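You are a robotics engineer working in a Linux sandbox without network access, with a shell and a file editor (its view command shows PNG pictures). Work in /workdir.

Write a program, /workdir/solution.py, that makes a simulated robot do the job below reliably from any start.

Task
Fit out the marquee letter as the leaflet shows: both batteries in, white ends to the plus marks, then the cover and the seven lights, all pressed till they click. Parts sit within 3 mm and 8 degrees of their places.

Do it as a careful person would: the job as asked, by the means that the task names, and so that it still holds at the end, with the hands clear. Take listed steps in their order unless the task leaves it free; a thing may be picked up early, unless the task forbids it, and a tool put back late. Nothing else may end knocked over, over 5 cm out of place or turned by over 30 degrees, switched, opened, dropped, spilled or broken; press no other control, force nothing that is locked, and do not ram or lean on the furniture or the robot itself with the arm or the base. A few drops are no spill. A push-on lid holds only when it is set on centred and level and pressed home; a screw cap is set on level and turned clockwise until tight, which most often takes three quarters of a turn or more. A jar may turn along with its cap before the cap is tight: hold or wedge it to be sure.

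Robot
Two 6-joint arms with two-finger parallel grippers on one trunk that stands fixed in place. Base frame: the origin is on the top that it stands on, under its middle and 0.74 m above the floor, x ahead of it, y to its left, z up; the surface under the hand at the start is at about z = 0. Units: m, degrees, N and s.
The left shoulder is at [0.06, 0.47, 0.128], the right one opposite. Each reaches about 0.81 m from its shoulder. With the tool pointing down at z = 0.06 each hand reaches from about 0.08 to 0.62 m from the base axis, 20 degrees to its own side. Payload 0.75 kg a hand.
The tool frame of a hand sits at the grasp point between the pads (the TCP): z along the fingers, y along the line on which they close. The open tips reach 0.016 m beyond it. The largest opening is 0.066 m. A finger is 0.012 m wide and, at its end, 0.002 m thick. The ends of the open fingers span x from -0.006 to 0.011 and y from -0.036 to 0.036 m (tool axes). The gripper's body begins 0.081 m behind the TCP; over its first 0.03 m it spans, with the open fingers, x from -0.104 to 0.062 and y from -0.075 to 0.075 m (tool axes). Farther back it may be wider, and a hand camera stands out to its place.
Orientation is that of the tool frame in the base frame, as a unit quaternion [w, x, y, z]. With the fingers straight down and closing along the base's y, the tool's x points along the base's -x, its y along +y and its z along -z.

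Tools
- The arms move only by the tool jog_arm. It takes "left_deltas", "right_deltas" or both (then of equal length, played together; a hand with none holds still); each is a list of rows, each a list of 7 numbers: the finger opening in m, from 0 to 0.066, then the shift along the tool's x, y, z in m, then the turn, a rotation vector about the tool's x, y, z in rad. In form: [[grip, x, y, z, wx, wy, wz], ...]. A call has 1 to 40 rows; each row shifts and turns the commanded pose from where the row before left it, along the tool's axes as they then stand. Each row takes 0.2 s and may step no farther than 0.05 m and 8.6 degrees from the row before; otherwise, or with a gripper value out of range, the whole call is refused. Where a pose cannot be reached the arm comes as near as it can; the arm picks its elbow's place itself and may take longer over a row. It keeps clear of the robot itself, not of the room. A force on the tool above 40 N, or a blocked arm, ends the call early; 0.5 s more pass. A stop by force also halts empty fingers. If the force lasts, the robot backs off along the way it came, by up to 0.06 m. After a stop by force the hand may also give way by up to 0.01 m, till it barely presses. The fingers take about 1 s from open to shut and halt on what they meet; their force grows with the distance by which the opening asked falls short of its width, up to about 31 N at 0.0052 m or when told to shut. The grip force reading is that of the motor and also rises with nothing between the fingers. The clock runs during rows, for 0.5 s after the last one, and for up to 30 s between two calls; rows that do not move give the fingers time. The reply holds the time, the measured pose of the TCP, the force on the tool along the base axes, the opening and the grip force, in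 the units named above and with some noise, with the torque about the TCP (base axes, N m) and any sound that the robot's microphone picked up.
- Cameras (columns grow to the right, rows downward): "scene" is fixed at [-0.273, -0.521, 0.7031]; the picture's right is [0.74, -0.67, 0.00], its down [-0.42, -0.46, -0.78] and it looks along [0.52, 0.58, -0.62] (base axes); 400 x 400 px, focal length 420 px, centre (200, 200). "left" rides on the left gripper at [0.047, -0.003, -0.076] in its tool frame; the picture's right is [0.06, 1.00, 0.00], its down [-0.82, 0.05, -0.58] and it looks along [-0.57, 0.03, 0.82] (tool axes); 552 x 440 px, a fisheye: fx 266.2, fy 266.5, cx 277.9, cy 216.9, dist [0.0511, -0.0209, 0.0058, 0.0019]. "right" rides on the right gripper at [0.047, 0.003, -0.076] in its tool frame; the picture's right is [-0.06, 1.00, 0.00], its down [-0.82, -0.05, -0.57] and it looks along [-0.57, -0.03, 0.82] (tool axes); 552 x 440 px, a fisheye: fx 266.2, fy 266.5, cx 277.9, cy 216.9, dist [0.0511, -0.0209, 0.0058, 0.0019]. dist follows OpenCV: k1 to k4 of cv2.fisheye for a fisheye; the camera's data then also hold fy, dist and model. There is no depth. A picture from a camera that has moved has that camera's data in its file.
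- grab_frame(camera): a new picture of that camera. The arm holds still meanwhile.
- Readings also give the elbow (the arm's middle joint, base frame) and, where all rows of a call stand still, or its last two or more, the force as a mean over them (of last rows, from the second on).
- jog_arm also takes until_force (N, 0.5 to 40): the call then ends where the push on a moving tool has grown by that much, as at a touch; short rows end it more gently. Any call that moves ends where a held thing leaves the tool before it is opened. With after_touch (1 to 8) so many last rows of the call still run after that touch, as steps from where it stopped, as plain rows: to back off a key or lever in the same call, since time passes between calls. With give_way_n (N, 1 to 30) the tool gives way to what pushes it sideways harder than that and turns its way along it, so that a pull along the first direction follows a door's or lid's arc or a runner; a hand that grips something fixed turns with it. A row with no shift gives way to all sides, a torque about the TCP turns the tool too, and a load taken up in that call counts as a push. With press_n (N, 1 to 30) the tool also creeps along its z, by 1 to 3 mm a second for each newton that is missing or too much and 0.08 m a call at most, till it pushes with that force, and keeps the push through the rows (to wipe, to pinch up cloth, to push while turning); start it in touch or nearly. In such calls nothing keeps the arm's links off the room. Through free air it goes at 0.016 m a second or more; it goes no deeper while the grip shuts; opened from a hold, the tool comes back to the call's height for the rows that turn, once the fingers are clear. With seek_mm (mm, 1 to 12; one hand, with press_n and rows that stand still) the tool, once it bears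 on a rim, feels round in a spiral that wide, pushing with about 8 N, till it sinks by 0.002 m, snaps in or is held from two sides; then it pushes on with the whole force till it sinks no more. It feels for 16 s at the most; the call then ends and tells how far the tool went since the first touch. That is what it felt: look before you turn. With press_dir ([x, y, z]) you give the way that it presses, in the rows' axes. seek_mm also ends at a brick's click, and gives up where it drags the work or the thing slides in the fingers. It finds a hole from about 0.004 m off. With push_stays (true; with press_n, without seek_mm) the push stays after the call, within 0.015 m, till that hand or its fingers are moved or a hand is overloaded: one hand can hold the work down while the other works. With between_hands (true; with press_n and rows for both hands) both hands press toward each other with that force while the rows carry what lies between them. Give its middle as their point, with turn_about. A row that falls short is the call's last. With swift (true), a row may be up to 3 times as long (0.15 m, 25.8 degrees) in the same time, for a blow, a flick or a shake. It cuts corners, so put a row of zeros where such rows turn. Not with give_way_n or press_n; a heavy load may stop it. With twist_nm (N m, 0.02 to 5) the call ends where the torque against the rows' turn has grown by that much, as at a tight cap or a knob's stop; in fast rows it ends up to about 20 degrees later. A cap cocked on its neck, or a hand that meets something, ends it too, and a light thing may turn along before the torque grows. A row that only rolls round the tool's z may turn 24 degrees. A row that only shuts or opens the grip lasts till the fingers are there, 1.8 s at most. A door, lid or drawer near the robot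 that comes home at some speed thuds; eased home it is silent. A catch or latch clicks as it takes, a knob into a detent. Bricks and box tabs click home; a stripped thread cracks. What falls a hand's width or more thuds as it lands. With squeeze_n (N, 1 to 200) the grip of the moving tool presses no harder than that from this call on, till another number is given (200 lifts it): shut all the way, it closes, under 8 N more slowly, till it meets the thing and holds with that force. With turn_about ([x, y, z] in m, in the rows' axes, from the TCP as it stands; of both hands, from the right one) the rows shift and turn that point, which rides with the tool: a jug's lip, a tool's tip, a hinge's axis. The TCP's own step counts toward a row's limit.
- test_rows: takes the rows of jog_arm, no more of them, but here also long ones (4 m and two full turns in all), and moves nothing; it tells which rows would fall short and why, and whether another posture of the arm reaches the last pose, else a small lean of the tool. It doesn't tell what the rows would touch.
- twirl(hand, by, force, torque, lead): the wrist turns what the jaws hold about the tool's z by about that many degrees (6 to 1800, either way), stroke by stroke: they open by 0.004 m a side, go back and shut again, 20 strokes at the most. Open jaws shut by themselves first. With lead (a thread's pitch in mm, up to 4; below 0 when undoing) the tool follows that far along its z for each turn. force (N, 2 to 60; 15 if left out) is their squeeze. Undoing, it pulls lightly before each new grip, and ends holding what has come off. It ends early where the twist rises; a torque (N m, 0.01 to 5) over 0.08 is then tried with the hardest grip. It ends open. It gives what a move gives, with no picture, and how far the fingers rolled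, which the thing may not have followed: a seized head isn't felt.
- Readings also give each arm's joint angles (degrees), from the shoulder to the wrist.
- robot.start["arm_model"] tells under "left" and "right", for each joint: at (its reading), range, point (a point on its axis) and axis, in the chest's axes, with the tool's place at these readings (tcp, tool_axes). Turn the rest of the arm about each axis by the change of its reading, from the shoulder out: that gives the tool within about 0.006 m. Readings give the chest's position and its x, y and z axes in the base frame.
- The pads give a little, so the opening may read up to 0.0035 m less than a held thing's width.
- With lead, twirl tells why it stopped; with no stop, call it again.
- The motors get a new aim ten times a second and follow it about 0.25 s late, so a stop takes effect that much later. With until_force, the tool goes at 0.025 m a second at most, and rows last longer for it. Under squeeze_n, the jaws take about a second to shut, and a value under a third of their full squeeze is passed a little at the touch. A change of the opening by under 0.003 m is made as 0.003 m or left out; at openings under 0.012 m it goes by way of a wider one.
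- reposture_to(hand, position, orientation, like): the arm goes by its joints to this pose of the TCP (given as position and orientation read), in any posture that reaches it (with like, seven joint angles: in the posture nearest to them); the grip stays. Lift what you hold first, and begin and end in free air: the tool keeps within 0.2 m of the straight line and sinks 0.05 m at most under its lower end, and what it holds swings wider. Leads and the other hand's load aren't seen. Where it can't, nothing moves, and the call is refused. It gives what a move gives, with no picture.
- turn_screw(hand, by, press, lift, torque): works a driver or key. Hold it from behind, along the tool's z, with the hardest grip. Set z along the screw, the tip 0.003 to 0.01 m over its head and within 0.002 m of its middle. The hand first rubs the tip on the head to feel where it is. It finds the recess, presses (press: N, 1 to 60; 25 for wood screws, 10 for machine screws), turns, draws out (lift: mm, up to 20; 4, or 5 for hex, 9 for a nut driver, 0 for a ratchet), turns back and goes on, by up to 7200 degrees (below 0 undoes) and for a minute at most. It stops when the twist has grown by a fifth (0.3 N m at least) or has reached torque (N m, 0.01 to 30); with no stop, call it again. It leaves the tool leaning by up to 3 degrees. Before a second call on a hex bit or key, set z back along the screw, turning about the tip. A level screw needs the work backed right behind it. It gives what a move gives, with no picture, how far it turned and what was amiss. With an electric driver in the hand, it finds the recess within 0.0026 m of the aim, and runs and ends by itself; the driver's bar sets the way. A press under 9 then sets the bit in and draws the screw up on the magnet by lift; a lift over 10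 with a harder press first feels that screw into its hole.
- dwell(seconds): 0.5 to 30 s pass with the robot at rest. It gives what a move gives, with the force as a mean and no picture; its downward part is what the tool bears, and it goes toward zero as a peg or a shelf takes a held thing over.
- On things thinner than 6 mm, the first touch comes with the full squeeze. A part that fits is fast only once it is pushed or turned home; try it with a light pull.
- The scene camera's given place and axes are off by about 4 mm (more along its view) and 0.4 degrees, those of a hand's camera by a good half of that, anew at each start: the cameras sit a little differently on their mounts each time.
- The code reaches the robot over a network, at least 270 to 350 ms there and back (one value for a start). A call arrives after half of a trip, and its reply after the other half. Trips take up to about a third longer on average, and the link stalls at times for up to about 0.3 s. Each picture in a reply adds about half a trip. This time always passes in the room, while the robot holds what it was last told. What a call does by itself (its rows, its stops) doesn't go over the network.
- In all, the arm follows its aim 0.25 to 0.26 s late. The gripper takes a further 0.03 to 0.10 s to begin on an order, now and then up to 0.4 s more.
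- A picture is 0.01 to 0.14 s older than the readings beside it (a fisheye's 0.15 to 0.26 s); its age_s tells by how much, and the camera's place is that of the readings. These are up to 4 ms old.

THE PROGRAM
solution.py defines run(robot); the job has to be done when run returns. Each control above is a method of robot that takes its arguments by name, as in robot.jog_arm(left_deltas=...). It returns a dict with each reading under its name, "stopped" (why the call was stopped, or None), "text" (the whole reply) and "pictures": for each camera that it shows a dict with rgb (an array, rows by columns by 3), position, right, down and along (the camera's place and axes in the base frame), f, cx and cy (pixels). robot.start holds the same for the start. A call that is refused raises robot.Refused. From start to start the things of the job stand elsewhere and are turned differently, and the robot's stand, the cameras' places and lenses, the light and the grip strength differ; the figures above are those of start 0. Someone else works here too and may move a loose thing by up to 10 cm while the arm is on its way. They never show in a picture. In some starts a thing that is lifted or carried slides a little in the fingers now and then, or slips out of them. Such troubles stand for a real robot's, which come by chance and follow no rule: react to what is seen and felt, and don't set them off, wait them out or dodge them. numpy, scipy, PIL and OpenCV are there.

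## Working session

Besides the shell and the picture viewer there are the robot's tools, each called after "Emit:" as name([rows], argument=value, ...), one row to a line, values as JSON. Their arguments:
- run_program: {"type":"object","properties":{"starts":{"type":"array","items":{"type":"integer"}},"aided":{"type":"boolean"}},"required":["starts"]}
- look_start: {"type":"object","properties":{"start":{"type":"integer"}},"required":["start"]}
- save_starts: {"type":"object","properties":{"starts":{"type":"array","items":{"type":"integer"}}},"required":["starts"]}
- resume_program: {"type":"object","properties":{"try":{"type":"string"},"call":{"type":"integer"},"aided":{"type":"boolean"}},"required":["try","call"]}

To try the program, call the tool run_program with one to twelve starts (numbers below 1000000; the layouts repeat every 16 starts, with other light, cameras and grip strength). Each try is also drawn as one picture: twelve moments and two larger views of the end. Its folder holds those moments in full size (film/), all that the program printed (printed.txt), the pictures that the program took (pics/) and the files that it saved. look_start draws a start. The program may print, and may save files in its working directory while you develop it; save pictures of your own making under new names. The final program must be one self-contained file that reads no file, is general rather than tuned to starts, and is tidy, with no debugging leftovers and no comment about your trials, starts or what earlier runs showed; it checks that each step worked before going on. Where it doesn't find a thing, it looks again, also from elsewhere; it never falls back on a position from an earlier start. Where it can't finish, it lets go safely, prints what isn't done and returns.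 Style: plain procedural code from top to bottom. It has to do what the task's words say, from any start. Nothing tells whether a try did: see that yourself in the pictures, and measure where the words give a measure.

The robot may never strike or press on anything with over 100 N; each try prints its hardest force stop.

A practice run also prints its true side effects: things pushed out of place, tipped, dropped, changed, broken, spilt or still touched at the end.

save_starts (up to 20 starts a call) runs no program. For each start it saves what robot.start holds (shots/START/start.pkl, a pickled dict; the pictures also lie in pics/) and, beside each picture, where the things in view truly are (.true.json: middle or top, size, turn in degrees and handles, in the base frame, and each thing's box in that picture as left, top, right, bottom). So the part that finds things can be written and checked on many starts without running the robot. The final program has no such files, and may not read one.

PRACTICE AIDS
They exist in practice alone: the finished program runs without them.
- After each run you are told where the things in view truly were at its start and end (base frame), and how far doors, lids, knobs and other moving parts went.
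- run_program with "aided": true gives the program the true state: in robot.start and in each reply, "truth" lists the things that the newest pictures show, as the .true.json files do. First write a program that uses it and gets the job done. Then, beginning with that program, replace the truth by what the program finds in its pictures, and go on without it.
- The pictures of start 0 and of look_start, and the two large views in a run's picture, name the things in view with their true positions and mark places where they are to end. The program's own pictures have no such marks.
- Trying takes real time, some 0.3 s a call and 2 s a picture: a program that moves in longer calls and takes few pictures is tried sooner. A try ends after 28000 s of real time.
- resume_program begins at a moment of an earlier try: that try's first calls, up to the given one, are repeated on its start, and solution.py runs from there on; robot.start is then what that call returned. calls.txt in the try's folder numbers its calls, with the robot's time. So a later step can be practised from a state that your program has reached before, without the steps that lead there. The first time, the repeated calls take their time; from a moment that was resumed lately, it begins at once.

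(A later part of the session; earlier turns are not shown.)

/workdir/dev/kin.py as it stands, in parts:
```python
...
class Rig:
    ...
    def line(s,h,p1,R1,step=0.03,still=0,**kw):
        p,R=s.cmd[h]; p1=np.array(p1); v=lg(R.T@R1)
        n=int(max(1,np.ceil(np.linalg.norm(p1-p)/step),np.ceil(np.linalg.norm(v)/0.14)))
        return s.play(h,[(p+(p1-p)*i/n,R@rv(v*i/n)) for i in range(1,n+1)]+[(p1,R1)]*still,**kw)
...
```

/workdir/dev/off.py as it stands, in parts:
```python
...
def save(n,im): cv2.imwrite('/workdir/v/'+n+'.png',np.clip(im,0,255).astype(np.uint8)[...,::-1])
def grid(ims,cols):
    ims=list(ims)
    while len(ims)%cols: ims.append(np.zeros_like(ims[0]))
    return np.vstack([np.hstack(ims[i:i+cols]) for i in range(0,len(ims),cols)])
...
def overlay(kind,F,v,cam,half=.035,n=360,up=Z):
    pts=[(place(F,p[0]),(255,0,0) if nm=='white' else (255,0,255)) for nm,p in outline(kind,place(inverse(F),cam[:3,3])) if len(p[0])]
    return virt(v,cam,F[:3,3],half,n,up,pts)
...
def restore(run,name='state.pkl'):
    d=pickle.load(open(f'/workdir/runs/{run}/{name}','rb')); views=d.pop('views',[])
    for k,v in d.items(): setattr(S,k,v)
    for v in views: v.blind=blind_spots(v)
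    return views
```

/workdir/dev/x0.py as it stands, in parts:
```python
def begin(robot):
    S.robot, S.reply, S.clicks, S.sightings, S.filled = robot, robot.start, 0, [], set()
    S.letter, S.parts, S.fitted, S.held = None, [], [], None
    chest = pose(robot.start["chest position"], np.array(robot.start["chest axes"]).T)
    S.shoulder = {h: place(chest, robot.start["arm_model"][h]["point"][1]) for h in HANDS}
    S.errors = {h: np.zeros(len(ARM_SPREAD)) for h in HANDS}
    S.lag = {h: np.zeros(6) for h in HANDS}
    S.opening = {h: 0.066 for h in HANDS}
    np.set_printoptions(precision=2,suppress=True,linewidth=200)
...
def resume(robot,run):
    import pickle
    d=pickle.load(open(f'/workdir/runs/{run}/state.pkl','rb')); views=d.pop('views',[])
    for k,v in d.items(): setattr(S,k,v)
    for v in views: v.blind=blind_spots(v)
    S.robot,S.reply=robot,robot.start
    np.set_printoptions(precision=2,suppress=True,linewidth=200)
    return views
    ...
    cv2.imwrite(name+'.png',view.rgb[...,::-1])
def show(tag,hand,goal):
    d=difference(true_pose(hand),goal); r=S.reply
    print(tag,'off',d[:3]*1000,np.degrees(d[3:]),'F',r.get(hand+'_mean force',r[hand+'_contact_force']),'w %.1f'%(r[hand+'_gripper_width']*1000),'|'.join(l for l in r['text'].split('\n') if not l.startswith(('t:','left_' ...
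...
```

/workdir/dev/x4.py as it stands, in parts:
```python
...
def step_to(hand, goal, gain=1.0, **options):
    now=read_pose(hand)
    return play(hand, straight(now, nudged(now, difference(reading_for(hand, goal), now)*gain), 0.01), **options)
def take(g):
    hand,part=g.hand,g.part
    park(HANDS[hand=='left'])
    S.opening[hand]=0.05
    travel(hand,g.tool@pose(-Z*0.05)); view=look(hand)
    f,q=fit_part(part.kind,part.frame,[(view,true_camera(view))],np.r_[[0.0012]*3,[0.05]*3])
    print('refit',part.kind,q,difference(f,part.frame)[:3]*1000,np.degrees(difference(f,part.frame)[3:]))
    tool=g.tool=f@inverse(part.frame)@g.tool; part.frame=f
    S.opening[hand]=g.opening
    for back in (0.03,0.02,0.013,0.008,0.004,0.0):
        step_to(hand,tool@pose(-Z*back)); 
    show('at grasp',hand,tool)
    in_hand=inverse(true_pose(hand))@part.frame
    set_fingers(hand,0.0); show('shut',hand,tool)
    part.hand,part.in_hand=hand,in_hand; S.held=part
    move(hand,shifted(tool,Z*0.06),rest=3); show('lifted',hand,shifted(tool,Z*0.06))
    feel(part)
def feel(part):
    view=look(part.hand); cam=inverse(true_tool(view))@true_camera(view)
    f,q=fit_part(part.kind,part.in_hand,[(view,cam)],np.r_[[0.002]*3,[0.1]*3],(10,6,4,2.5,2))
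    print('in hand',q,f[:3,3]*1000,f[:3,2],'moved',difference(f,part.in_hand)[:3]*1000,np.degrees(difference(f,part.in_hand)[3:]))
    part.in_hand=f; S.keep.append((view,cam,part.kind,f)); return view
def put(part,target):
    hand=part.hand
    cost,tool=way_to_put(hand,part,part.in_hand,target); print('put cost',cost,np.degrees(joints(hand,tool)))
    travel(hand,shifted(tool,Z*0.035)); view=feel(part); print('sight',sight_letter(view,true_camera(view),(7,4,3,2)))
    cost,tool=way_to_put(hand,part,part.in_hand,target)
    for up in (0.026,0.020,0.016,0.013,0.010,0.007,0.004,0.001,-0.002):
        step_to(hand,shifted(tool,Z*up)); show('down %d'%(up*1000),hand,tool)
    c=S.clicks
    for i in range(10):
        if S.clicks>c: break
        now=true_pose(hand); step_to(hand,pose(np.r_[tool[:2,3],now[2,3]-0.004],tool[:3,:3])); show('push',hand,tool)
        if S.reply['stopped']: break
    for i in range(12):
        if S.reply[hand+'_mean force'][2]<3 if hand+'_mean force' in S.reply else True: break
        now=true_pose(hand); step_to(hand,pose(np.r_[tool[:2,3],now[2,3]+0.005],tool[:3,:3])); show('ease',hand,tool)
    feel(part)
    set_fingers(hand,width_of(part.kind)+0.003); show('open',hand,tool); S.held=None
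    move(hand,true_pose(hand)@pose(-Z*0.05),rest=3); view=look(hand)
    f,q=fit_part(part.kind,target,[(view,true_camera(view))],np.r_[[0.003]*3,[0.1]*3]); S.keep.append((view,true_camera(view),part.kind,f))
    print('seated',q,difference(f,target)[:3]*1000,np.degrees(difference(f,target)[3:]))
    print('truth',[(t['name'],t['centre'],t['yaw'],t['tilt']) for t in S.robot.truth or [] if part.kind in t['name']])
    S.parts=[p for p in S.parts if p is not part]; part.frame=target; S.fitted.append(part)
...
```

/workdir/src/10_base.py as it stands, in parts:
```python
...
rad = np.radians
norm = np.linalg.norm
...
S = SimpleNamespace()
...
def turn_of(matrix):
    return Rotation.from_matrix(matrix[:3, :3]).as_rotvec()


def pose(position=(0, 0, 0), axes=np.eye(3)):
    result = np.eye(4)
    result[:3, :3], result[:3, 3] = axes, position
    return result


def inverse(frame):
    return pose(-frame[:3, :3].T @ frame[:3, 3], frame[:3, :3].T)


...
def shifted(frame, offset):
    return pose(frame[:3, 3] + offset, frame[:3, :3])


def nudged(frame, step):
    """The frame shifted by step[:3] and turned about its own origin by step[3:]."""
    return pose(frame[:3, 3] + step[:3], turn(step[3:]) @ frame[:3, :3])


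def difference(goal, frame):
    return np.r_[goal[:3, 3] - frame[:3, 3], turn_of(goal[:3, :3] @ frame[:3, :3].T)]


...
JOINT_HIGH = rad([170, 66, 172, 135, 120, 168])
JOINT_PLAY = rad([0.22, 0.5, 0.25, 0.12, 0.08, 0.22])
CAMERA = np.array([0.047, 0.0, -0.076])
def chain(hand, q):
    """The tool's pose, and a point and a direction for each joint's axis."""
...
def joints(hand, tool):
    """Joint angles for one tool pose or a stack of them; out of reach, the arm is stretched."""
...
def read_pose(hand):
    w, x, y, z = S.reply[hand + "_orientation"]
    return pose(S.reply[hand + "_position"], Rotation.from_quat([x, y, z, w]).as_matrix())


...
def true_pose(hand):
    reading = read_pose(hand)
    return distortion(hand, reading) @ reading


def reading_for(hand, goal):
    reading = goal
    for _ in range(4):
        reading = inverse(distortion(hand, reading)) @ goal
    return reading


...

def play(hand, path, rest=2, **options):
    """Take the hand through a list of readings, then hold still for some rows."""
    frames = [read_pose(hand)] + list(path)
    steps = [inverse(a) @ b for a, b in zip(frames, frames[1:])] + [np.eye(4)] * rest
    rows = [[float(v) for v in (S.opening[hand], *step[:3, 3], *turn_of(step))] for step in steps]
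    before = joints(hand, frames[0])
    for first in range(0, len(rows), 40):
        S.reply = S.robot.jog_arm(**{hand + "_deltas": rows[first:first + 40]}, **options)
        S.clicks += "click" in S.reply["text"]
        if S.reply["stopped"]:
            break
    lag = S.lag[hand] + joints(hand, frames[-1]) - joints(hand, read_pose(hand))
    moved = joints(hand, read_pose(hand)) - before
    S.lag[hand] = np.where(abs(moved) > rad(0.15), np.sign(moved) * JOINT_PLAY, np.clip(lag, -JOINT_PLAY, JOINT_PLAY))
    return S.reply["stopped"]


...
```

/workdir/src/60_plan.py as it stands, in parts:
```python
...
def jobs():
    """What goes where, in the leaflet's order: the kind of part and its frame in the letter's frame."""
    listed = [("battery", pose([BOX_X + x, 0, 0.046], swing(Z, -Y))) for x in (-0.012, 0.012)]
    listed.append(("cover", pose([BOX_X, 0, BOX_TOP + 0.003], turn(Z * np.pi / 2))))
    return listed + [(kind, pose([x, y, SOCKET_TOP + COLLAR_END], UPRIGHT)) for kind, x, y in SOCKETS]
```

```bash
cd /workdir; python - <<'E'
p='src/10_base.py'; s=open(p).read()
s=s.replace("JOINT_PLAY = rad([0.22, 0.5, 0.25, 0.12, 0.08, 0.22])","JOINT_PLAY = rad([0.17, 0.42, 0.28, 0.14, 0.08, 0.18])\nJOINT_STIFFNESS = np.array([45.0, 230.0, 200.0, 25.0, 35.0, 10.0])")
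a=s.index('def play(hand')
s=s[:a]+'''def play(hand, path, rest=2, touching=False, **options):
    """Take the hand through a list of readings, then hold still for some rows.

    S.lag keeps how far each joint's aim is ahead of it: in free air no more than its friction allows.
    """
    frames = [read_pose(hand)] + list(path)
    steps = [inverse(a) @ b for a, b in zip(frames, frames[1:])] + [np.eye(4)] * rest
    rows = [[float(v) for v in (S.opening[hand], *step[:3, 3], *turn_of(step))] for step in steps]
    for first in range(0, len(rows), 40):
        S.reply = S.robot.jog_arm(**{hand + "_deltas": rows[first:first + 40]}, **options)
        S.sounds += [line for line in S.reply["text"].splitlines() if line.startswith("heard")]
        if S.reply["stopped"]:
            S.lag[hand] = np.zeros(6)
            return S.reply["stopped"]
    now = joints(hand, read_pose(hand))
    lag, moved = S.lag[hand] + joints(hand, frames[-1]) - now, now - joints(hand, frames[0])
    S.lag[hand] = lag if touching else np.where(abs(moved) > rad(0.15), np.sign(moved) * JOINT_PLAY, np.clip(lag, -JOINT_PLAY, JOINT_PLAY))
    return None


def straight(start, end, stride):
    step = difference(end, start)
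    count = int(max(norm(step[:3]) / stride, norm(step[3:]) / 0.13)) + 1
    return [nudged(start, step * (i + 1) / count) for i in range(count)]


def springs(hand):
    """How far each joint's aim must lead for each newton of downward push, and the hand's stiffness that way."""
    tool, points, directions = chain(hand, joints(hand, read_pose(hand)))
    torques = -np.cross(directions, tool[:3, 3] - points)[:, 2]
    return torques / JOINT_STIFFNESS, 1 / (torques ** 2 / JOINT_STIFFNESS).sum()


def move(hand, goal, stride=0.015, push=None, **options):
    """A straight move of the true tool pose that first takes up the joints' play; it may push down with a force."""
    start, end = read_pose(hand), reading_for(hand, goal)
    wanted = joints(hand, end) - joints(hand, start)
    share = np.clip(abs(wanted) / rad(0.1) - 0.3, 0, 1)
    lead = share * np.sign(wanted) * JOINT_PLAY + (1 - share) * np.clip(S.lag[hand], -JOINT_PLAY, JOINT_PLAY) - S.lag[hand]
    if push is not None:
        lead += springs(hand)[0] * push
    path = [chain(hand, joints(hand, frame) + lead)[0] for frame in [start] + straight(start, end, stride)]
    return play(hand, straight(start, path[0], 0.01) + path[1:], touching=push is not None, **options)


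def set_fingers(hand, opening, **options):
    S.opening[hand] = opening
    play(hand, [], rest=4, **options)
    return S.reply[hand + "_gripper_width"]
'''
open(p,'w').write(s)
p='src/60_plan.py'; s=open(p).read()
s=s.replace("pose([BOX_X + x, 0, 0.046]","pose([BOX_X + x, 0, 0.048]")
open(p,'w').write(s)
p='dev/x0.py'; s=open(p).read()
s=s.replace("S.robot, S.reply, S.clicks, S.sightings, S.filled = robot, robot.start, 0, [], set()","S.robot, S.reply, S.sounds, S.sightings, S.filled = robot, robot.start, [], [], set()")
s=s.replace("    S.robot,S.reply=robot,robot.start\n","    S.robot,S.reply,S.sounds=robot,robot.start,[]\n")
a=s.index('def show(')
s=s[:a]+'''def fmt(a,k=1,d=1): return ' '.join('%.*f'%(d,x*k) for x in a)
def show(tag,hand,goal):
    d=difference(true_pose(hand),goal); r=S.reply
    print(tag,'[',fmt(d[:3],1000),'] a%.1f'%np.degrees(norm(d[3:])),'F',fmt(r.get(hand+'_mean force',r[hand+'_contact_force']),1,0),'w%.1f'%(r[hand+'_gripper_width']*1000),'|'.join(l[:70] for l in r['text'].split('\\n') if not l.startswith(('t:','left_','right_','chest','left joints','right joints','stops so'))))
'''
open(p,'w').write(s)
p='dev/x4.py'; s=open(p).read()
s=s.replace("step_to(hand,tool@pose(-Z*back)); ","move(hand,tool@pose(-Z*back)); E.append(difference(true_pose(hand),tool@pose(-Z*back))[:3])")
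s=s.replace("    for back in (0.03,","    E=[]\n    for back in (0.03,").replace("    show('at grasp',hand,tool)","    print('approach',' / '.join(fmt(e,1000) for e in E))")
s=s.replace("show('shut',hand,tool)","").replace("set_fingers(hand,0.0); ","set_fingers(hand,0.0)")
a=s.index("    for up in (0.026"); b=s.index("    feel(part)\n    set_fingers")
s=s[:a]+'''    E=[]; last={'battery':0.010,'cover':0.008}.get(part.kind,0.013)
    for up in last+np.array((0.016,0.011,0.007,0.004,0.002,0)):
        move(hand,shifted(tool,Z*up)); E.append(difference(true_pose(hand),shifted(tool,Z*up))[:3])
    print('approach',' / '.join(fmt(e,1000) for e in E))
    n=len(S.sounds); wanted=true_pose(hand)[2,3]; force=0
    while force<28 and len(S.sounds)==n:
        z=true_pose(hand)[2,3]; force=max(0,z-wanted)*springs(hand)[1]; wanted-=0.0025
        if move(hand,pose(np.r_[tool[:2,3],z-0.0025],tool[:3,:3]),push=force) or z<tool[2,3]-0.004: break
        show('push %.0f'%force,hand,tool)
    move(hand,true_pose(hand),push=-1.0); show('ease',hand,tool)
'''+s[b:]
s=s.replace("    move(hand,true_pose(hand)@pose(-Z*0.05),rest=3); view","    here=true_pose(hand)\n    for b in (0.005,0.015,0.05): move(hand,here@pose(-Z*b),rest=3); show('back',hand,here@pose(-Z*b))\n    view")
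s=s.replace("print('in hand',q,f[:3,3]*1000,f[:3,2],'moved',difference(f,part.in_hand)[:3]*1000,np.degrees(difference(f,part.in_hand)[3:]))","print('in hand %.2f'%q,fmt(f[:3,3],1000),'moved',fmt(difference(f,part.in_hand)[:3],1000),'|',fmt(np.degrees(difference(f,part.in_hand)[3:])))")
s=s.replace("print('truth',[(t['name'],t['centre'],t['yaw'],t['tilt']) for t in S.robot.truth or [] if part.kind in t['name']])","print('truth',[(t['name'][:5],t['centre'],t['yaw'],t['tilt']) for t in S.robot.truth or [] if part.kind in t['name'] and t['centre'][2]>.04 or 'letter' in t['name']])")
s=s.replace("print('put cost',cost,np.degrees(joints(hand,tool)))","print('put cost %.1f'%cost,fmt(np.degrees(joints(hand,tool)),1,0),'z',fmt(tool[:3,2],1,2))")
open(p,'w').write(s)
E
```

```text
(no output)
```

Emit:
resume_program(try="010_start1", call=61, aided=true)

```text
start 1: the program crashed; ended at 422 s after 151 calls; force stops 0; side effects: none; picture: runs/013_start1/film.png
truly, at the start (base frame, m): purple battery middle [0.288, 0.248, 0.018], turned 97.0 degrees; purple battery middle [0.287, 0.13, 0.018], turned -113.0 degrees; battery cover middle [0.358, 0.214, 0.021], turned 39.0 degrees; yellow globe light middle [0.315, -0.26, 0.02], turned 83.0 degrees; yellow globe light middle [0.319, -0.169, 0.02], turned -136.0 degrees; yellow globe light middle [0.235, -0.218, 0.032], turned -90.0 degrees; yellow globe light middle [0.132, -0.29, 0.009], turned 171.0 degrees; green globe light middle [0.367, -0.273, 0.02], turned 116.0 degrees; green globe light middle [0.182, -0.174, 0.02], turned 71.0 degrees; blue globe light middle [0.38, -0.124, 0.02], turned 46.0 degrees; red marquee letter middle [0.292, 0.0, 0.034], turned -90.0 degrees; marquee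 work board middle [0.293, 0.0, 0.012], turned -90.0 degrees; marquee leaflet middle [0.575, -0.084, 0.133], turned -93.0 degrees
truly, at the end (base frame, m): battery cover middle [0.21, -0.003, 0.064], turned -89.0 degrees; yellow globe light middle [0.315, -0.26, 0.02], turned 83.0 degrees; yellow globe light middle [0.319, -0.169, 0.02], turned -136.0 degrees; yellow globe light middle [0.235, -0.218, 0.032], turned -90.0 degrees; yellow globe light middle [0.132, -0.29, 0.009], turned 171.0 degrees; green globe light middle [0.367, -0.273, 0.02], turned 116.0 degrees; green globe light middle [0.182, -0.174, 0.02], turned 71.0 degrees; blue globe light middle [0.325, 0.001, 0.055], turned 98.0 degrees; red marquee letter middle [0.292, 0.0, 0.034], turned -90.0 degrees; marquee work board middle [0.293, 0.0, 0.012], turned -90.0 degrees; marquee leaflet middle [0.575, -0.084, 0.133], turned -93.0 degrees
Traceback (most recent call last):
  File "solution.py", line 6, in run
    ns['run'](harness.Logger(robot))
    ~~~~~~~~~^^^^^^^^^^^^^^^^^^^^^^^
  File "/workdir/runs/013_start1/prog_src.py", line 1177, in run
    g=plan_grasp([p for p in S.parts if p.kind==kind],[S.letter@F]); print('=====',kind,g.hand,g.cost,S.robot.n)
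                                                                                        ^^^^^^
AttributeError: 'NoneType' object has no attribute 'hand'
```

```bash
cd /workdir; cut -c1-220 runs/013_start1/out.txt
```

```text
===== battery left 1.6669422319193548 0
refit battery 0.9423076923076923 [ 0.15 -0.36 -0.41] [-1.27  0.54  0.04]
approach -0.7 -2.6 2.1 / 0.3 0.8 0.3 / -0.5 0.3 0.1 / -0.0 -1.3 -0.3 / 0.2 1.3 -0.6 / 0.2 2.5 -1.6
lifted [ -0.7 0.8 -4.6 ] a0.6 F 0 1 -3 w12.7 
in hand 0.95 -2.1 0.4 11.0 moved -1.0 -0.5 0.0 | -0.0 2.2 -0.4
put cost 2.1 -67 33 75 -15 76 27 z -0.27 -0.03 -0.96
in hand 0.90 -1.5 0.1 10.9 moved 0.6 -0.3 -0.1 | 0.0 0.1 0.3
sight True
approach -0.3 -1.3 0.6 / -2.1 -1.1 1.4 / -0.2 -0.5 -0.5 / -0.2 -0.0 -0.2 / 0.1 -0.2 0.0 / 0.3 -0.3 0.2
push 0 [ 0.4 0.2 8.4 ] a0.2 F 0 -2 2 w12.7 
push 0 [ 0.4 0.3 5.7 ] a0.3 F 0 -2 5 w12.7 
push 0 [ 0.3 0.3 5.4 ] a0.3 F -0 -0 5 w12.7 
push 2 [ 0.2 0.5 4.4 ] a0.3 F -0 -1 6 w12.7 
push 3 [ 0.1 0.5 3.0 ] a0.3 F -2 1 6 w12.7 
push 4 [ -0.3 0.4 1.6 ] a0.2 F -1 1 7 w12.7 heard: snap
ease [ -0.3 0.4 1.5 ] a0.2 F 1 -1 5 w12.7 
in hand 0.50 -1.5 0.3 10.6 moved -0.0 0.3 -0.3 | 0.0 0.9 -0.0
open [ -0.4 -0.1 1.4 ] a0.3 F 0 -2 0 w16.7 
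back [ -1.4 2.6 -4.6 ] a0.9 F -0 0 -2 w16.7 
back [ 0.1 1.5 -3.5 ] a0.8 F -1 0 -3 w16.7 
back [ 0.9 -0.2 0.3 ] a0.3 F -0 -0 -3 w16.7 
seated 0.8653846153846154 [-0.33  0.41  0.24] [-1.61 -0.01  0.33]
truth [('purpl', [0.198, 0.001, 0.049], -90.0, 17), ('red m', [0.292, 0.001, 0.034], -90.0, 0)]
===== battery left 1.6886082427738658 32
refit battery 0.9230769230769231 [-0.15 -0.13 -0.75] [ 2.06  0.24 -0.04]
approach 0.1 1.0 0.6 / -0.6 -1.1 -0.5 / -0.2 0.3 0.9 / -1.0 -0.7 -0.5 / 0.9 -0.2 0.2 / -1.1 0.1 0.7
lifted [ -0.3 0.0 -1.8 ] a0.2 F -0 0 -3 w12.7 
in hand 0.96 2.3 -0.3 12.7 moved 0.5 0.8 -0.5 | -0.0 0.7 -0.5
put cost 1.6 -75 30 79 10 68 11 z 0.18 -0.01 -0.98
in hand 1.00 2.9 0.6 13.4 moved 0.6 0.9 0.6 | 0.0 3.1 -0.6
sight True
approach 1.0 0.3 -3.1 / -1.5 0.8 -0.3 / -0.1 -1.2 4.0 / -0.6 -2.2 1.7 / -0.1 -2.2 3.0 / 0.0 0.9 -1.6
push 0 [ 0.7 1.1 5.5 ] a0.2 F -0 -2 4 w12.7 
push 0 [ 0.5 0.8 4.9 ] a0.2 F -0 0 7 w12.7 
push 1 [ 0.4 0.8 4.5 ] a0.2 F -1 2 7 w12.7 
push 2 [ 0.2 0.9 2.7 ] a0.2 F 1 -2 8 w12.7 
push 3 [ 0.2 0.9 2.6 ] a0.3 F -0 4 9 w12.7 
push 4 [ 0.1 0.9 2.2 ] a0.3 F -2 5 11 w12.7 
push 6 [ 0.1 0.9 1.7 ] a0.1 F -1 1 12 w12.7 
push 7 [ 0.3 0.9 1.2 ] a0.1 F 1 0 13 w12.7 
push 8 [ 0.6 0.8 -0.3 ] a0.1 F 1 -0 14 w12.7 heard: snap
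ease [ 0.5 0.9 -0.5 ] a0.1 F -0 -1 4 w12.7 
in hand 0.73 2.3 0.2 12.5 moved -0.6 -0.4 -0.9 | 0.1 1.6 1.2
open [ 0.3 0.8 -0.5 ] a0.2 F -0 0 0 w16.7 
back [ -0.3 2.5 -4.9 ] a0.8 F 0 -1 -2 w16.7 
back [ 1.7 2.0 -3.7 ] a0.5 F 1 -0 -3 w16.7 
back [ 0.5 0.2 -0.1 ] a0.2 F 0 0 -3 w16.7 
seated 0.8653846153846154 [-0.08  0.8   0.12] [-2.22 -0.01 -1.34]
truth [('purpl', [0.222, 0.001, 0.048], -91.0, 10), ('purpl', [0.198, 0.001, 0.049], -90.0, 17), ('red m', [0.292, 0.001, 0.034], -90.0, 0)]
===== cover left 0.05798417789839357 67
refit cover 0.9390243902439024 [-0.34 -0.49  1.39] [-0.42  0.19 -0.08]
approach 1.8 0.9 2.4 / -0.4 0.9 -0.1 / 0.9 1.1 -0.6 / 0.2 -0.6 1.3 / 1.0 0.4 0.5 / -1.8 0.2 -1.1
lifted [ -1.5 -0.1 -4.4 ] a0.8 F -0 0 -3 w11.9 
in hand 1.00 -0.8 0.1 16.9 moved -0.9 1.4 -1.0 | 0.2 -0.4 -0.2
put cost 0.1 -73 31 75 0 75 17 z 0.00 0.01 -1.00
in hand 0.79 1.3 0.2 16.4 moved 2.1 0.0 -0.5 | 0.0 -2.1 0.4
sight True
approach 0.2 0.0 -0.9 / -1.0 0.1 -1.0 / 1.2 -3.2 2.2 / -0.9 -0.3 -1.7 / -0.1 0.5 0.4 / -0.1 -0.1 2.1
push 0 [ -0.3 -0.4 9.3 ] a0.3 F 0 -1 2 w11.9 
push 1 [ -0.2 -0.3 8.1 ] a0.3 F 0 -2 2 w11.9 
push 2 [ -0.2 -0.6 7.4 ] a0.3 F -0 1 4 w11.9 
push 3 [ -0.2 -0.5 7.3 ] a0.3 F -0 0 7 w11.9 
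push 5 [ -0.2 -0.4 6.0 ] a0.3 F -0 1 10 w11.9 
push 6 [ -0.2 -0.3 5.9 ] a0.3 F -1 2 10 w11.9 
push 7 [ 0.2 0.1 4.9 ] a0.2 F 0 -2 12 w11.9 
push 8 [ -0.1 -0.0 4.0 ] a0.3 F 0 1 13 w11.9 
push 9 [ 0.1 -0.1 3.0 ] a0.3 F -1 4 14 w11.9 
push 10 [ 0.1 -0.3 3.0 ] a0.3 F 1 0 17 w11.9 
push 12 [ -0.0 -0.4 2.7 ] a0.2 F 1 -0 18 w11.9 
push 14 [ -0.0 -0.6 2.6 ] a0.3 F 1 -2 21 w11.9 
push 15 [ 0.1 -0.6 2.6 ] a0.4 F -0 2 22 w11.9 
push 17 [ -0.0 -0.5 2.5 ] a0.4 F -0 3 22 w11.9 
push 18 [ -0.0 -0.4 2.5 ] a0.3 F -1 3 25 w11.9 
push 20 [ -0.0 -0.4 2.5 ] a0.3 F 0 2 27 w11.9 
push 22 [ -0.0 -0.5 2.5 ] a0.3 F 1 -1 31 w11.9 
push 23 [ -0.0 -0.5 2.5 ] a0.3 F -1 3 31 w11.9 
push 25 [ -0.2 -0.2 2.5 ] a0.3 F 0 3 34 w11.9 
push 27 [ -0.2 -0.2 2.5 ] a0.3 F -0 4 34 w11.9 
push 29 [ -0.2 -0.2 2.5 ] a0.3 F 0 2 37 w11.9 
ease [ -0.3 -0.2 3.0 ] a0.3 F -0 2 4 w11.9 
in hand 0.75 1.6 0.4 16.9 moved 0.3 0.2 0.5 | -0.1 -2.8 0.2
open [ 0.9 -0.3 3.7 ] a0.4 F 1 -1 1 w14.9 
back [ -0.8 1.9 -5.0 ] a0.5 F 0 1 -2 w14.9 
back [ -0.9 1.8 -5.6 ] a0.9 F 0 0 -3 w14.9 
back [ -0.5 -0.1 0.7 ] a0.2 F 0 1 -3 w14.9 
seated 0.65 [ 0.79 -0.11  2.75] [-2.21 -0.24  0.01]
truth [('batte', [0.21, -0.003, 0.064], -89.0, 6), ('red m', [0.292, 0.0, 0.034], -90.0, 0)]
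===== blue left 3.658618636849295 114
refit blue 0.9482758620689655 [-0.37 -0.09 -0.32] [ 0.02 -0.03  0.14]
approach -1.8 -1.6 -0.8 / 0.8 1.3 0.2 / -1.6 -2.4 0.5 / -0.8 -0.1 0.5 / 1.2 -1.2 2.2 / 0.2 1.2 1.8
lifted [ 1.4 -0.5 8.1 ] a0.4 F -3 11 -1 w19.2 
in hand 0.90 1.3 0.3 13.0 moved 0.8 -0.9 1.4 | -0.6 1.3 0.9
put cost 1.0 -51 22 103 -58 30 98 z 0.02 -0.70 -0.71
in hand 0.62 1.1 0.6 11.5 moved -0.2 0.3 -1.4 | -0.7 0.9 0.9
sight True
approach -1.3 0.6 -10.0 / 1.5 -0.9 -3.0 / -1.1 2.1 -3.7 / 1.1 1.1 0.9 / -0.1 0.3 3.5 / 2.2 -0.1 2.1
push 0 [ 0.2 0.2 12.8 ] a0.4 F 1 -1 2 w19.2 
push 0 [ 0.0 0.5 9.5 ] a0.4 F -1 1 3 w19.2 
push 0 [ -0.0 -0.0 9.5 ] a0.3 F -0 2 4 w19.2 
push 1 [ -0.2 -0.4 9.3 ] a0.5 F -1 3 7 w19.2 
push 2 [ -0.3 -0.4 7.5 ] a0.2 F -0 -0 5 w19.2 
push 2 [ -0.4 -0.8 7.3 ] a0.2 F -1 2 9 w19.2 
push 3 [ -0.5 -0.5 5.9 ] a0.1 F -0 -1 7 w19.2 
push 4 [ -0.5 -0.5 5.5 ] a0.1 F 0 0 9 w19.2 
push 5 [ -0.5 -0.6 4.9 ] a0.4 F 0 -1 10 w19.2 
push 6 [ -0.6 -0.4 4.3 ] a0.2 F -2 0 11 w19.2 
push 7 [ -0.4 -0.4 0.7 ] a0.1 F 1 -3 9 w19.2 heard: snap
ease [ -0.3 -0.3 0.7 ] a0.4 F -1 1 3 w19.2 
in hand 0.60 1.0 0.5 10.8 moved -0.1 -0.1 -0.7 | -0.9 2.0 1.4
open [ -0.4 -0.2 0.2 ] a0.5 F -1 1 1 w24.3 
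back [ -1.2 -1.3 -4.1 ] a0.6 F 4 -5 -3 w24.3 
back [ -0.5 0.6 -0.6 ] a0.3 F 4 -6 -2 w24.3 
back [ -0.5 0.2 0.4 ] a0.3 F 4 -5 -1 w24.3 
seated 0.8035714285714286 [-0.9   0.56  1.15] [-3.85 -1.64 -0.02]
truth [('blue ', [0.325, 0.001, 0.055], 98.0, 2), ('red m', [0.292, 0.0, 0.034], -90.0, 0)]
```

```bash
cd /workdir; cat > /tmp/t9.py <<'E'
import sys; sys.path.insert(0,'/workdir/dev')
from off import *
restore('013_start1'); ims=[]
for i in (4,5,7,8,9,11,12,13,15):
    v,cam,kind,f=S.keep[i]; v.rgb=np.clip(v.rgb*1.5,0,255).astype(np.uint8) if kind=='cover' else v.rgb
    ims.append(overlay(kind,f,v,cam,.055 if kind=='cover' else .04,400,up=-cam[:3,1]))
save('a',grid(ims,3))
E
python /tmp/t9.py
```

```text
(no output)
```

View /workdir/v/a.png

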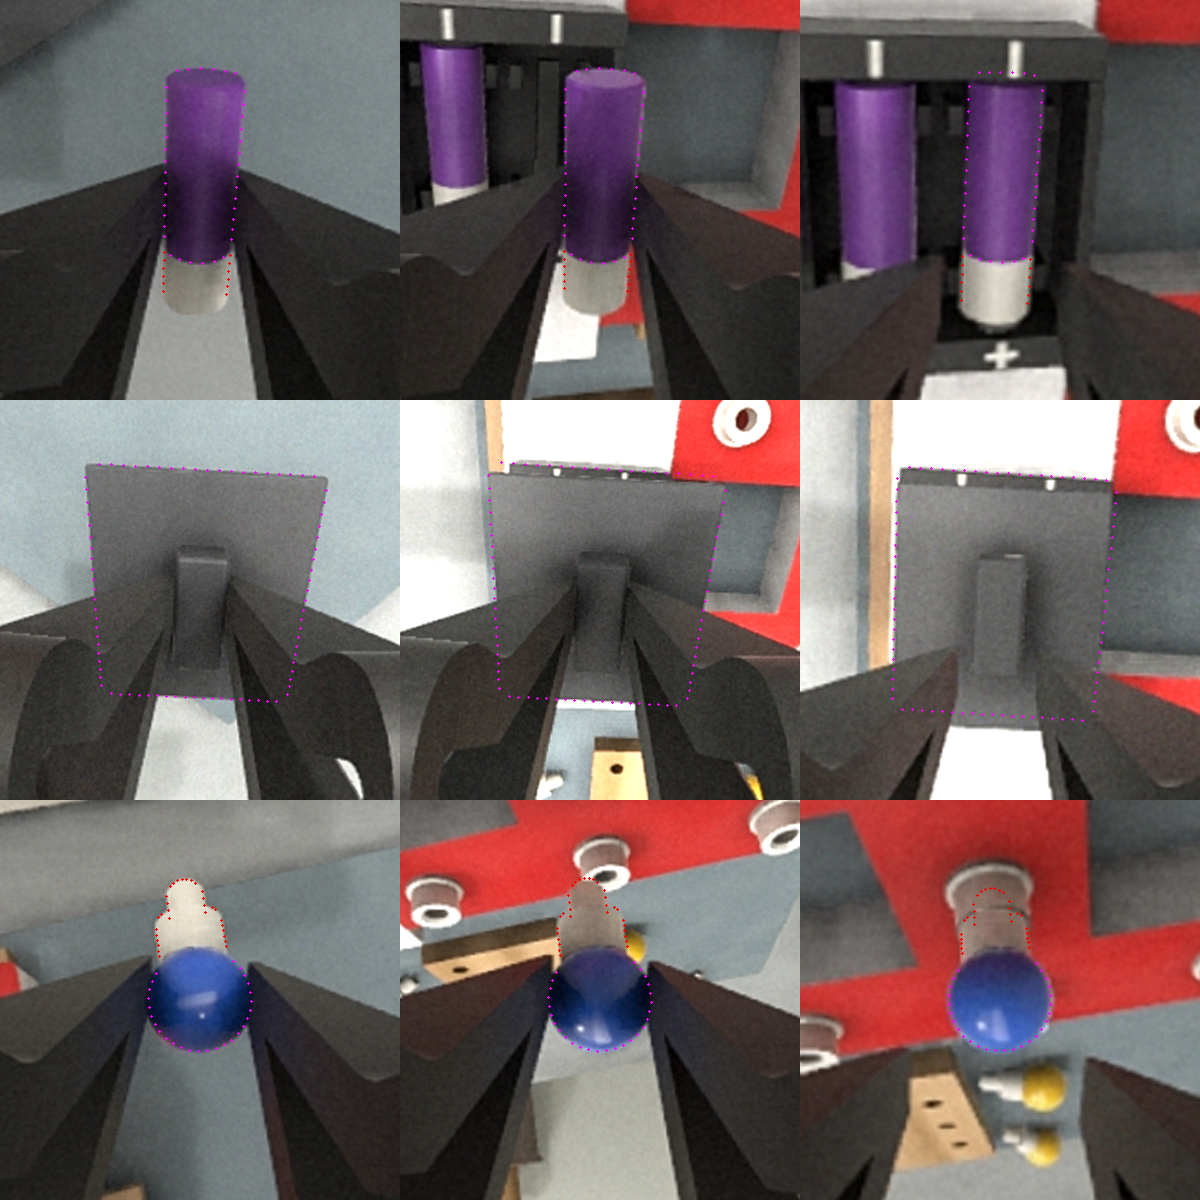

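```bash
cd /workdir; ls; wc -l src/*.py dev/*.py; cat src/10_base.py
```

```text
dev
pics
runs
shots
show.py
solution.py
src
start0
v
  243 src/10_base.py
  196 src/20_letter.py
  115 src/30_parts.py
  203 src/40_room.py
  236 src/50_find.py
  101 src/60_plan.py
   86 dev/ba.py
   35 dev/err.py
   34 dev/harness.py
   59 dev/kin.py
   11 dev/lag.py
   33 dev/lag2.py
   23 dev/lag3.py
   27 dev/lag4.py
   19 dev/lag5.py
   36 dev/off.py
   24 dev/t_find.py
   12 dev/t_plan.py
   24 dev/vis.py
   25 dev/x0.py
   57 dev/x1.py
   20 dev/x2.py
    9 dev/x3.py
   60 dev/x4.py
 1688 total
from types import SimpleNamespace

import cv2
import numpy as np
from scipy.ndimage import gaussian_filter1d, map_coordinates
from scipy.spatial.transform import Rotation

rad = np.radians
norm = np.linalg.norm
X, Y, Z = np.eye(3)
HANDS = ("left", "right")
S = SimpleNamespace()


class Trouble(Exception):
    """A step did not work; the caller may try it again."""


# ---------------------------------------------------------------- poses (4 x 4 matrices)

def turn(vector):
    return cv2.Rodrigues(np.asarray(vector, float))[0]


def turn_of(matrix):
    return Rotation.from_matrix(matrix[:3, :3]).as_rotvec()


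def pose(position=(0, 0, 0), axes=np.eye(3)):
    result = np.eye(4)
    result[:3, :3], result[:3, 3] = axes, position
    return result


def inverse(frame):
    return pose(-frame[:3, :3].T @ frame[:3, 3], frame[:3, :3].T)


def place(frame, points):
    return np.asarray(points) @ frame[:3, :3].T + frame[:3, 3]


def shifted(frame, offset):
    return pose(frame[:3, 3] + offset, frame[:3, :3])


def nudged(frame, step):
    """The frame shifted by step[:3] and turned about its own origin by step[3:]."""
    return pose(frame[:3, 3] + step[:3], turn(step[3:]) @ frame[:3, :3])


def difference(goal, frame):
    return np.r_[goal[:3, 3] - frame[:3, 3], turn_of(goal[:3, :3] @ frame[:3, :3].T)]


def unit(vector):
    return vector / (norm(vector, axis=-1, keepdims=True) + 1e-12)


def swing(start, end):
    """The least turn that takes one direction to another."""
    axis = np.cross(start, end)
    return turn(unit(axis) * np.arctan2(norm(axis), start @ end))


def downward(yaw, pitch=0.0, roll=0.0):
    """Tool axes with the fingers down, in degrees; a positive pitch lowers the camera's side."""
    return turn(Z * rad(yaw)) @ np.diag([-1.0, 1.0, -1.0]) @ turn(-Y * rad(pitch)) @ turn(X * rad(roll))


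# ---------------------------------------------------------------- the arms' kinematics

UPPER_ARM, FOREARM, HAND_LENGTH, ELBOW_OFFSET = 0.3059, 0.3, 0.1998, rad(11.23)
JOINT_LOW = rad([-170, -98, 24, -135, 14, -168])
JOINT_HIGH = rad([170, 66, 172, 135, 120, 168])
JOINT_PLAY = rad([0.17, 0.42, 0.28, 0.14, 0.08, 0.18])
JOINT_STIFFNESS = np.array([45.0, 230.0, 200.0, 25.0, 35.0, 10.0])
CAMERA = np.array([0.047, 0.0, -0.076])


def chain(hand, q):
    """The tool's pose, and a point and a direction for each joint's axis."""
    waist = turn(Z * q[0])
    shoulder = S.shoulder[hand]
    elbow = shoulder + waist @ turn(Y * (q[1] + ELBOW_OFFSET))[:, 2] * UPPER_ARM
    fore = waist @ turn(Y * (q[1] + q[2])) @ turn(Z * q[3])
    wrist = elbow + fore[:, 2] * FOREARM
    axes = fore @ turn(Y * q[4]) @ turn(Z * q[5])
    points = np.array([shoulder, shoulder, elbow, wrist, wrist, wrist])
    directions = np.array([Z, waist[:, 1], waist[:, 1], fore[:, 2], fore[:, 1], axes[:, 2]])
    return pose(wrist + axes[:, 2] * HAND_LENGTH, axes), points, directions


def joints(hand, tool):
    """Joint angles for one tool pose or a stack of them; out of reach, the arm is stretched."""
    wrist = tool[..., :3, 3] - tool[..., :3, 2] * HAND_LENGTH - S.shoulder[hand]
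    reach = np.clip(norm(wrist, axis=-1), 0.02, UPPER_ARM + FOREARM - 1e-6)
    waist = np.arctan2(wrist[..., 1], wrist[..., 0])
    lean = np.arctan2(np.hypot(wrist[..., 0], wrist[..., 1]), wrist[..., 2])
    upper = lean - np.arccos((UPPER_ARM ** 2 + reach ** 2 - FOREARM ** 2) / (2 * UPPER_ARM * reach))
    fore = lean + np.arccos((FOREARM ** 2 + reach ** 2 - UPPER_ARM ** 2) / (2 * FOREARM * reach))
    frame = Rotation.from_euler("ZY", np.stack([waist, fore], -1)).as_matrix()
    m = np.swapaxes(frame, -1, -2) @ tool[..., :3, :3]
    return np.stack([waist, upper - ELBOW_OFFSET, fore - upper + ELBOW_OFFSET,
                     np.arctan2(m[..., 1, 2], m[..., 0, 2]), np.arccos(np.clip(m[..., 2, 2], -1, 1)),
                     np.arctan2(m[..., 2, 1], -m[..., 2, 0])], -1)


def joint_margin(q):
    return np.minimum(q - JOINT_LOW, JOINT_HIGH - q).min(-1)


def read_pose(hand):
    w, x, y, z = S.reply[hand + "_orientation"]
    return pose(S.reply[hand + "_position"], Rotation.from_quat([x, y, z, w]).as_matrix())


# ---------------------------------------------------------------- where the hands truly are
# Each arm has 19 errors: the shift and tilt of its foot, the zero of each joint, the sag of
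# shoulder and elbow, and the shift and turn of its camera on the mount.

ARM_SPREAD = np.r_[[0.005] * 3, rad([0.7, 0.7, 1.5, 1.5, 1.5, 3, 3, 3, 0.4, 0.4]), [0.002] * 3, rad([0.25] * 3)]


def error_axes(hand, reading):
    """Point, direction and share of each turning error of the arm, from its foot outward."""
    _, points, directions = chain(hand, joints(hand, reading))
    levers = norm((reading[:3, 3] - reading[:3, 2] * 0.1 - points[1:3])[:, :2], axis=1) / 0.3 - 1
    foot = S.shoulder[hand]
    return [(3, foot, X, 1), (4, foot, Y, 1), (5, foot, Z, 1),
            (6, points[1], directions[1], 1), (11, points[1], directions[1], levers[0]),
            (7, points[2], directions[2], 1), (12, points[2], directions[2], levers[1]),
            (8, points[3], directions[3], 1), (9, points[4], directions[4], 1), (10, points[5], directions[5], 1)]


def distortion(hand, reading):
    """The rigid motion that takes the hand from where it is read to where it is."""
    errors = S.errors[hand]
    motion = pose(errors[:3])
    for index, point, direction, share in error_axes(hand, reading):
        axes = turn(direction * errors[index] * share)
        motion = motion @ pose(point - axes @ point, axes)
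    return motion


def true_pose(hand):
    reading = read_pose(hand)
    return distortion(hand, reading) @ reading


def reading_for(hand, goal):
    reading = goal
    for _ in range(4):
        reading = inverse(distortion(hand, reading)) @ goal
    return reading


def true_camera(view):
    errors = S.errors[view.hand]
    return distortion(view.hand, view.reading) @ view.read_camera @ pose(errors[13:16], turn(errors[16:]))


def true_tool(view):
    return distortion(view.hand, view.reading) @ view.reading


def calibrate():
    """Fit the letter's pose and both arms' errors to all the sightings of the letter."""
    count = len(ARM_SPREAD)
    spread = np.r_[1.0, 1.0, 1.0, ARM_SPREAD, ARM_SPREAD]
    for _ in range(4):
        normal = np.diag(spread ** -2.0)
        pull = -normal @ np.r_[0, 0, 0, S.errors["left"], S.errors["right"]]
        for view in S.sightings:
            camera = true_camera(view)
            eye, first = camera[:3, 3], 3 + count * HANDS.index(view.hand)
            slopes = np.zeros((6, len(spread)))
            slopes[:2, :2] = -np.eye(2)
            slopes[:, 2] = -np.r_[np.cross(Z, eye - S.letter[:3, 3]), Z]
            slopes[:3, first:first + 3] = np.eye(3)
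            for index, point, direction, share in error_axes(view.hand, view.reading):
                slopes[:, first + index] = np.r_[np.cross(direction, eye - point), direction] * share
            slopes[:3, first + 13:first + 16] = slopes[3:, first + 16:first + 19] = camera[:3, :3]
            miss = difference(S.letter @ view.seen_from, camera)
            weight = view.certainty / (1 + miss @ view.certainty @ miss / max(30.0, 3e4 / len(S.sightings) ** 3))
            normal += slopes.T @ weight @ slopes
            pull += slopes.T @ weight @ miss
        step = np.linalg.solve(normal, pull)
        S.letter = nudged(S.letter, np.r_[step[:2], 0, 0, 0, step[2]])
        S.errors = {"left": S.errors["left"] + step[3:3 + count], "right": S.errors["right"] + step[3 + count:]}


# ---------------------------------------------------------------- moving

def play(hand, path, rest=2, touching=False, **options):
    """Take the hand through a list of readings, then hold still for some rows.

    S.lag keeps how far each joint's aim is ahead of it: in free air no more than its friction allows.
    """
    frames = [read_pose(hand)] + list(path)
    steps = [inverse(a) @ b for a, b in zip(frames, frames[1:])] + [np.eye(4)] * rest
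    rows = [[float(v) for v in (S.opening[hand], *step[:3, 3], *turn_of(step))] for step in steps]
    for first in range(0, len(rows), 40):
        S.reply = S.robot.jog_arm(**{hand + "_deltas": rows[first:first + 40]}, **options)
        S.sounds += [line for line in S.reply["text"].splitlines() if line.startswith("heard")]
        if S.reply["stopped"]:
            S.lag[hand] = np.zeros(6)
            return S.reply["stopped"]
    now = joints(hand, read_pose(hand))
    lag, moved = S.lag[hand] + joints(hand, frames[-1]) - now, now - joints(hand, frames[0])
    S.lag[hand] = lag if touching else np.where(abs(moved) > rad(0.15), np.sign(moved) * JOINT_PLAY, np.clip(lag, -JOINT_PLAY, JOINT_PLAY))
    return None


def straight(start, end, stride):
    step = difference(end, start)
    count = int(max(norm(step[:3]) / stride, norm(step[3:]) / 0.13)) + 1
    return [nudged(start, step * (i + 1) / count) for i in range(count)]


def springs(hand):
    """How far each joint's aim must lead for each newton of downward push, and the hand's stiffness that way."""
    tool, points, directions = chain(hand, joints(hand, read_pose(hand)))
    torques = -np.cross(directions, tool[:3, 3] - points)[:, 2]
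    return torques / JOINT_STIFFNESS, 1 / (torques ** 2 / JOINT_STIFFNESS).sum()


def move(hand, goal, stride=0.015, push=None, **options):
    """A straight move of the true tool pose that first takes up the joints' play; it may push down with a force."""
    start, end = read_pose(hand), reading_for(hand, goal)
    wanted = joints(hand, end) - joints(hand, start)
    share = np.clip(abs(wanted) / rad(0.1) - 0.3, 0, 1)
    lead = share * np.sign(wanted) * JOINT_PLAY + (1 - share) * np.clip(S.lag[hand], -JOINT_PLAY, JOINT_PLAY) - S.lag[hand]
    if push is not None:
        lead += springs(hand)[0] * push
    path = [chain(hand, joints(hand, frame) + lead)[0] for frame in [start] + straight(start, end, stride)]
    return play(hand, straight(start, path[0], 0.01) + path[1:], touching=push is not None, **options)


def set_fingers(hand, opening, **options):
    S.opening[hand] = opening
    play(hand, [], rest=4, **options)
    return S.reply[hand + "_gripper_width"]
```

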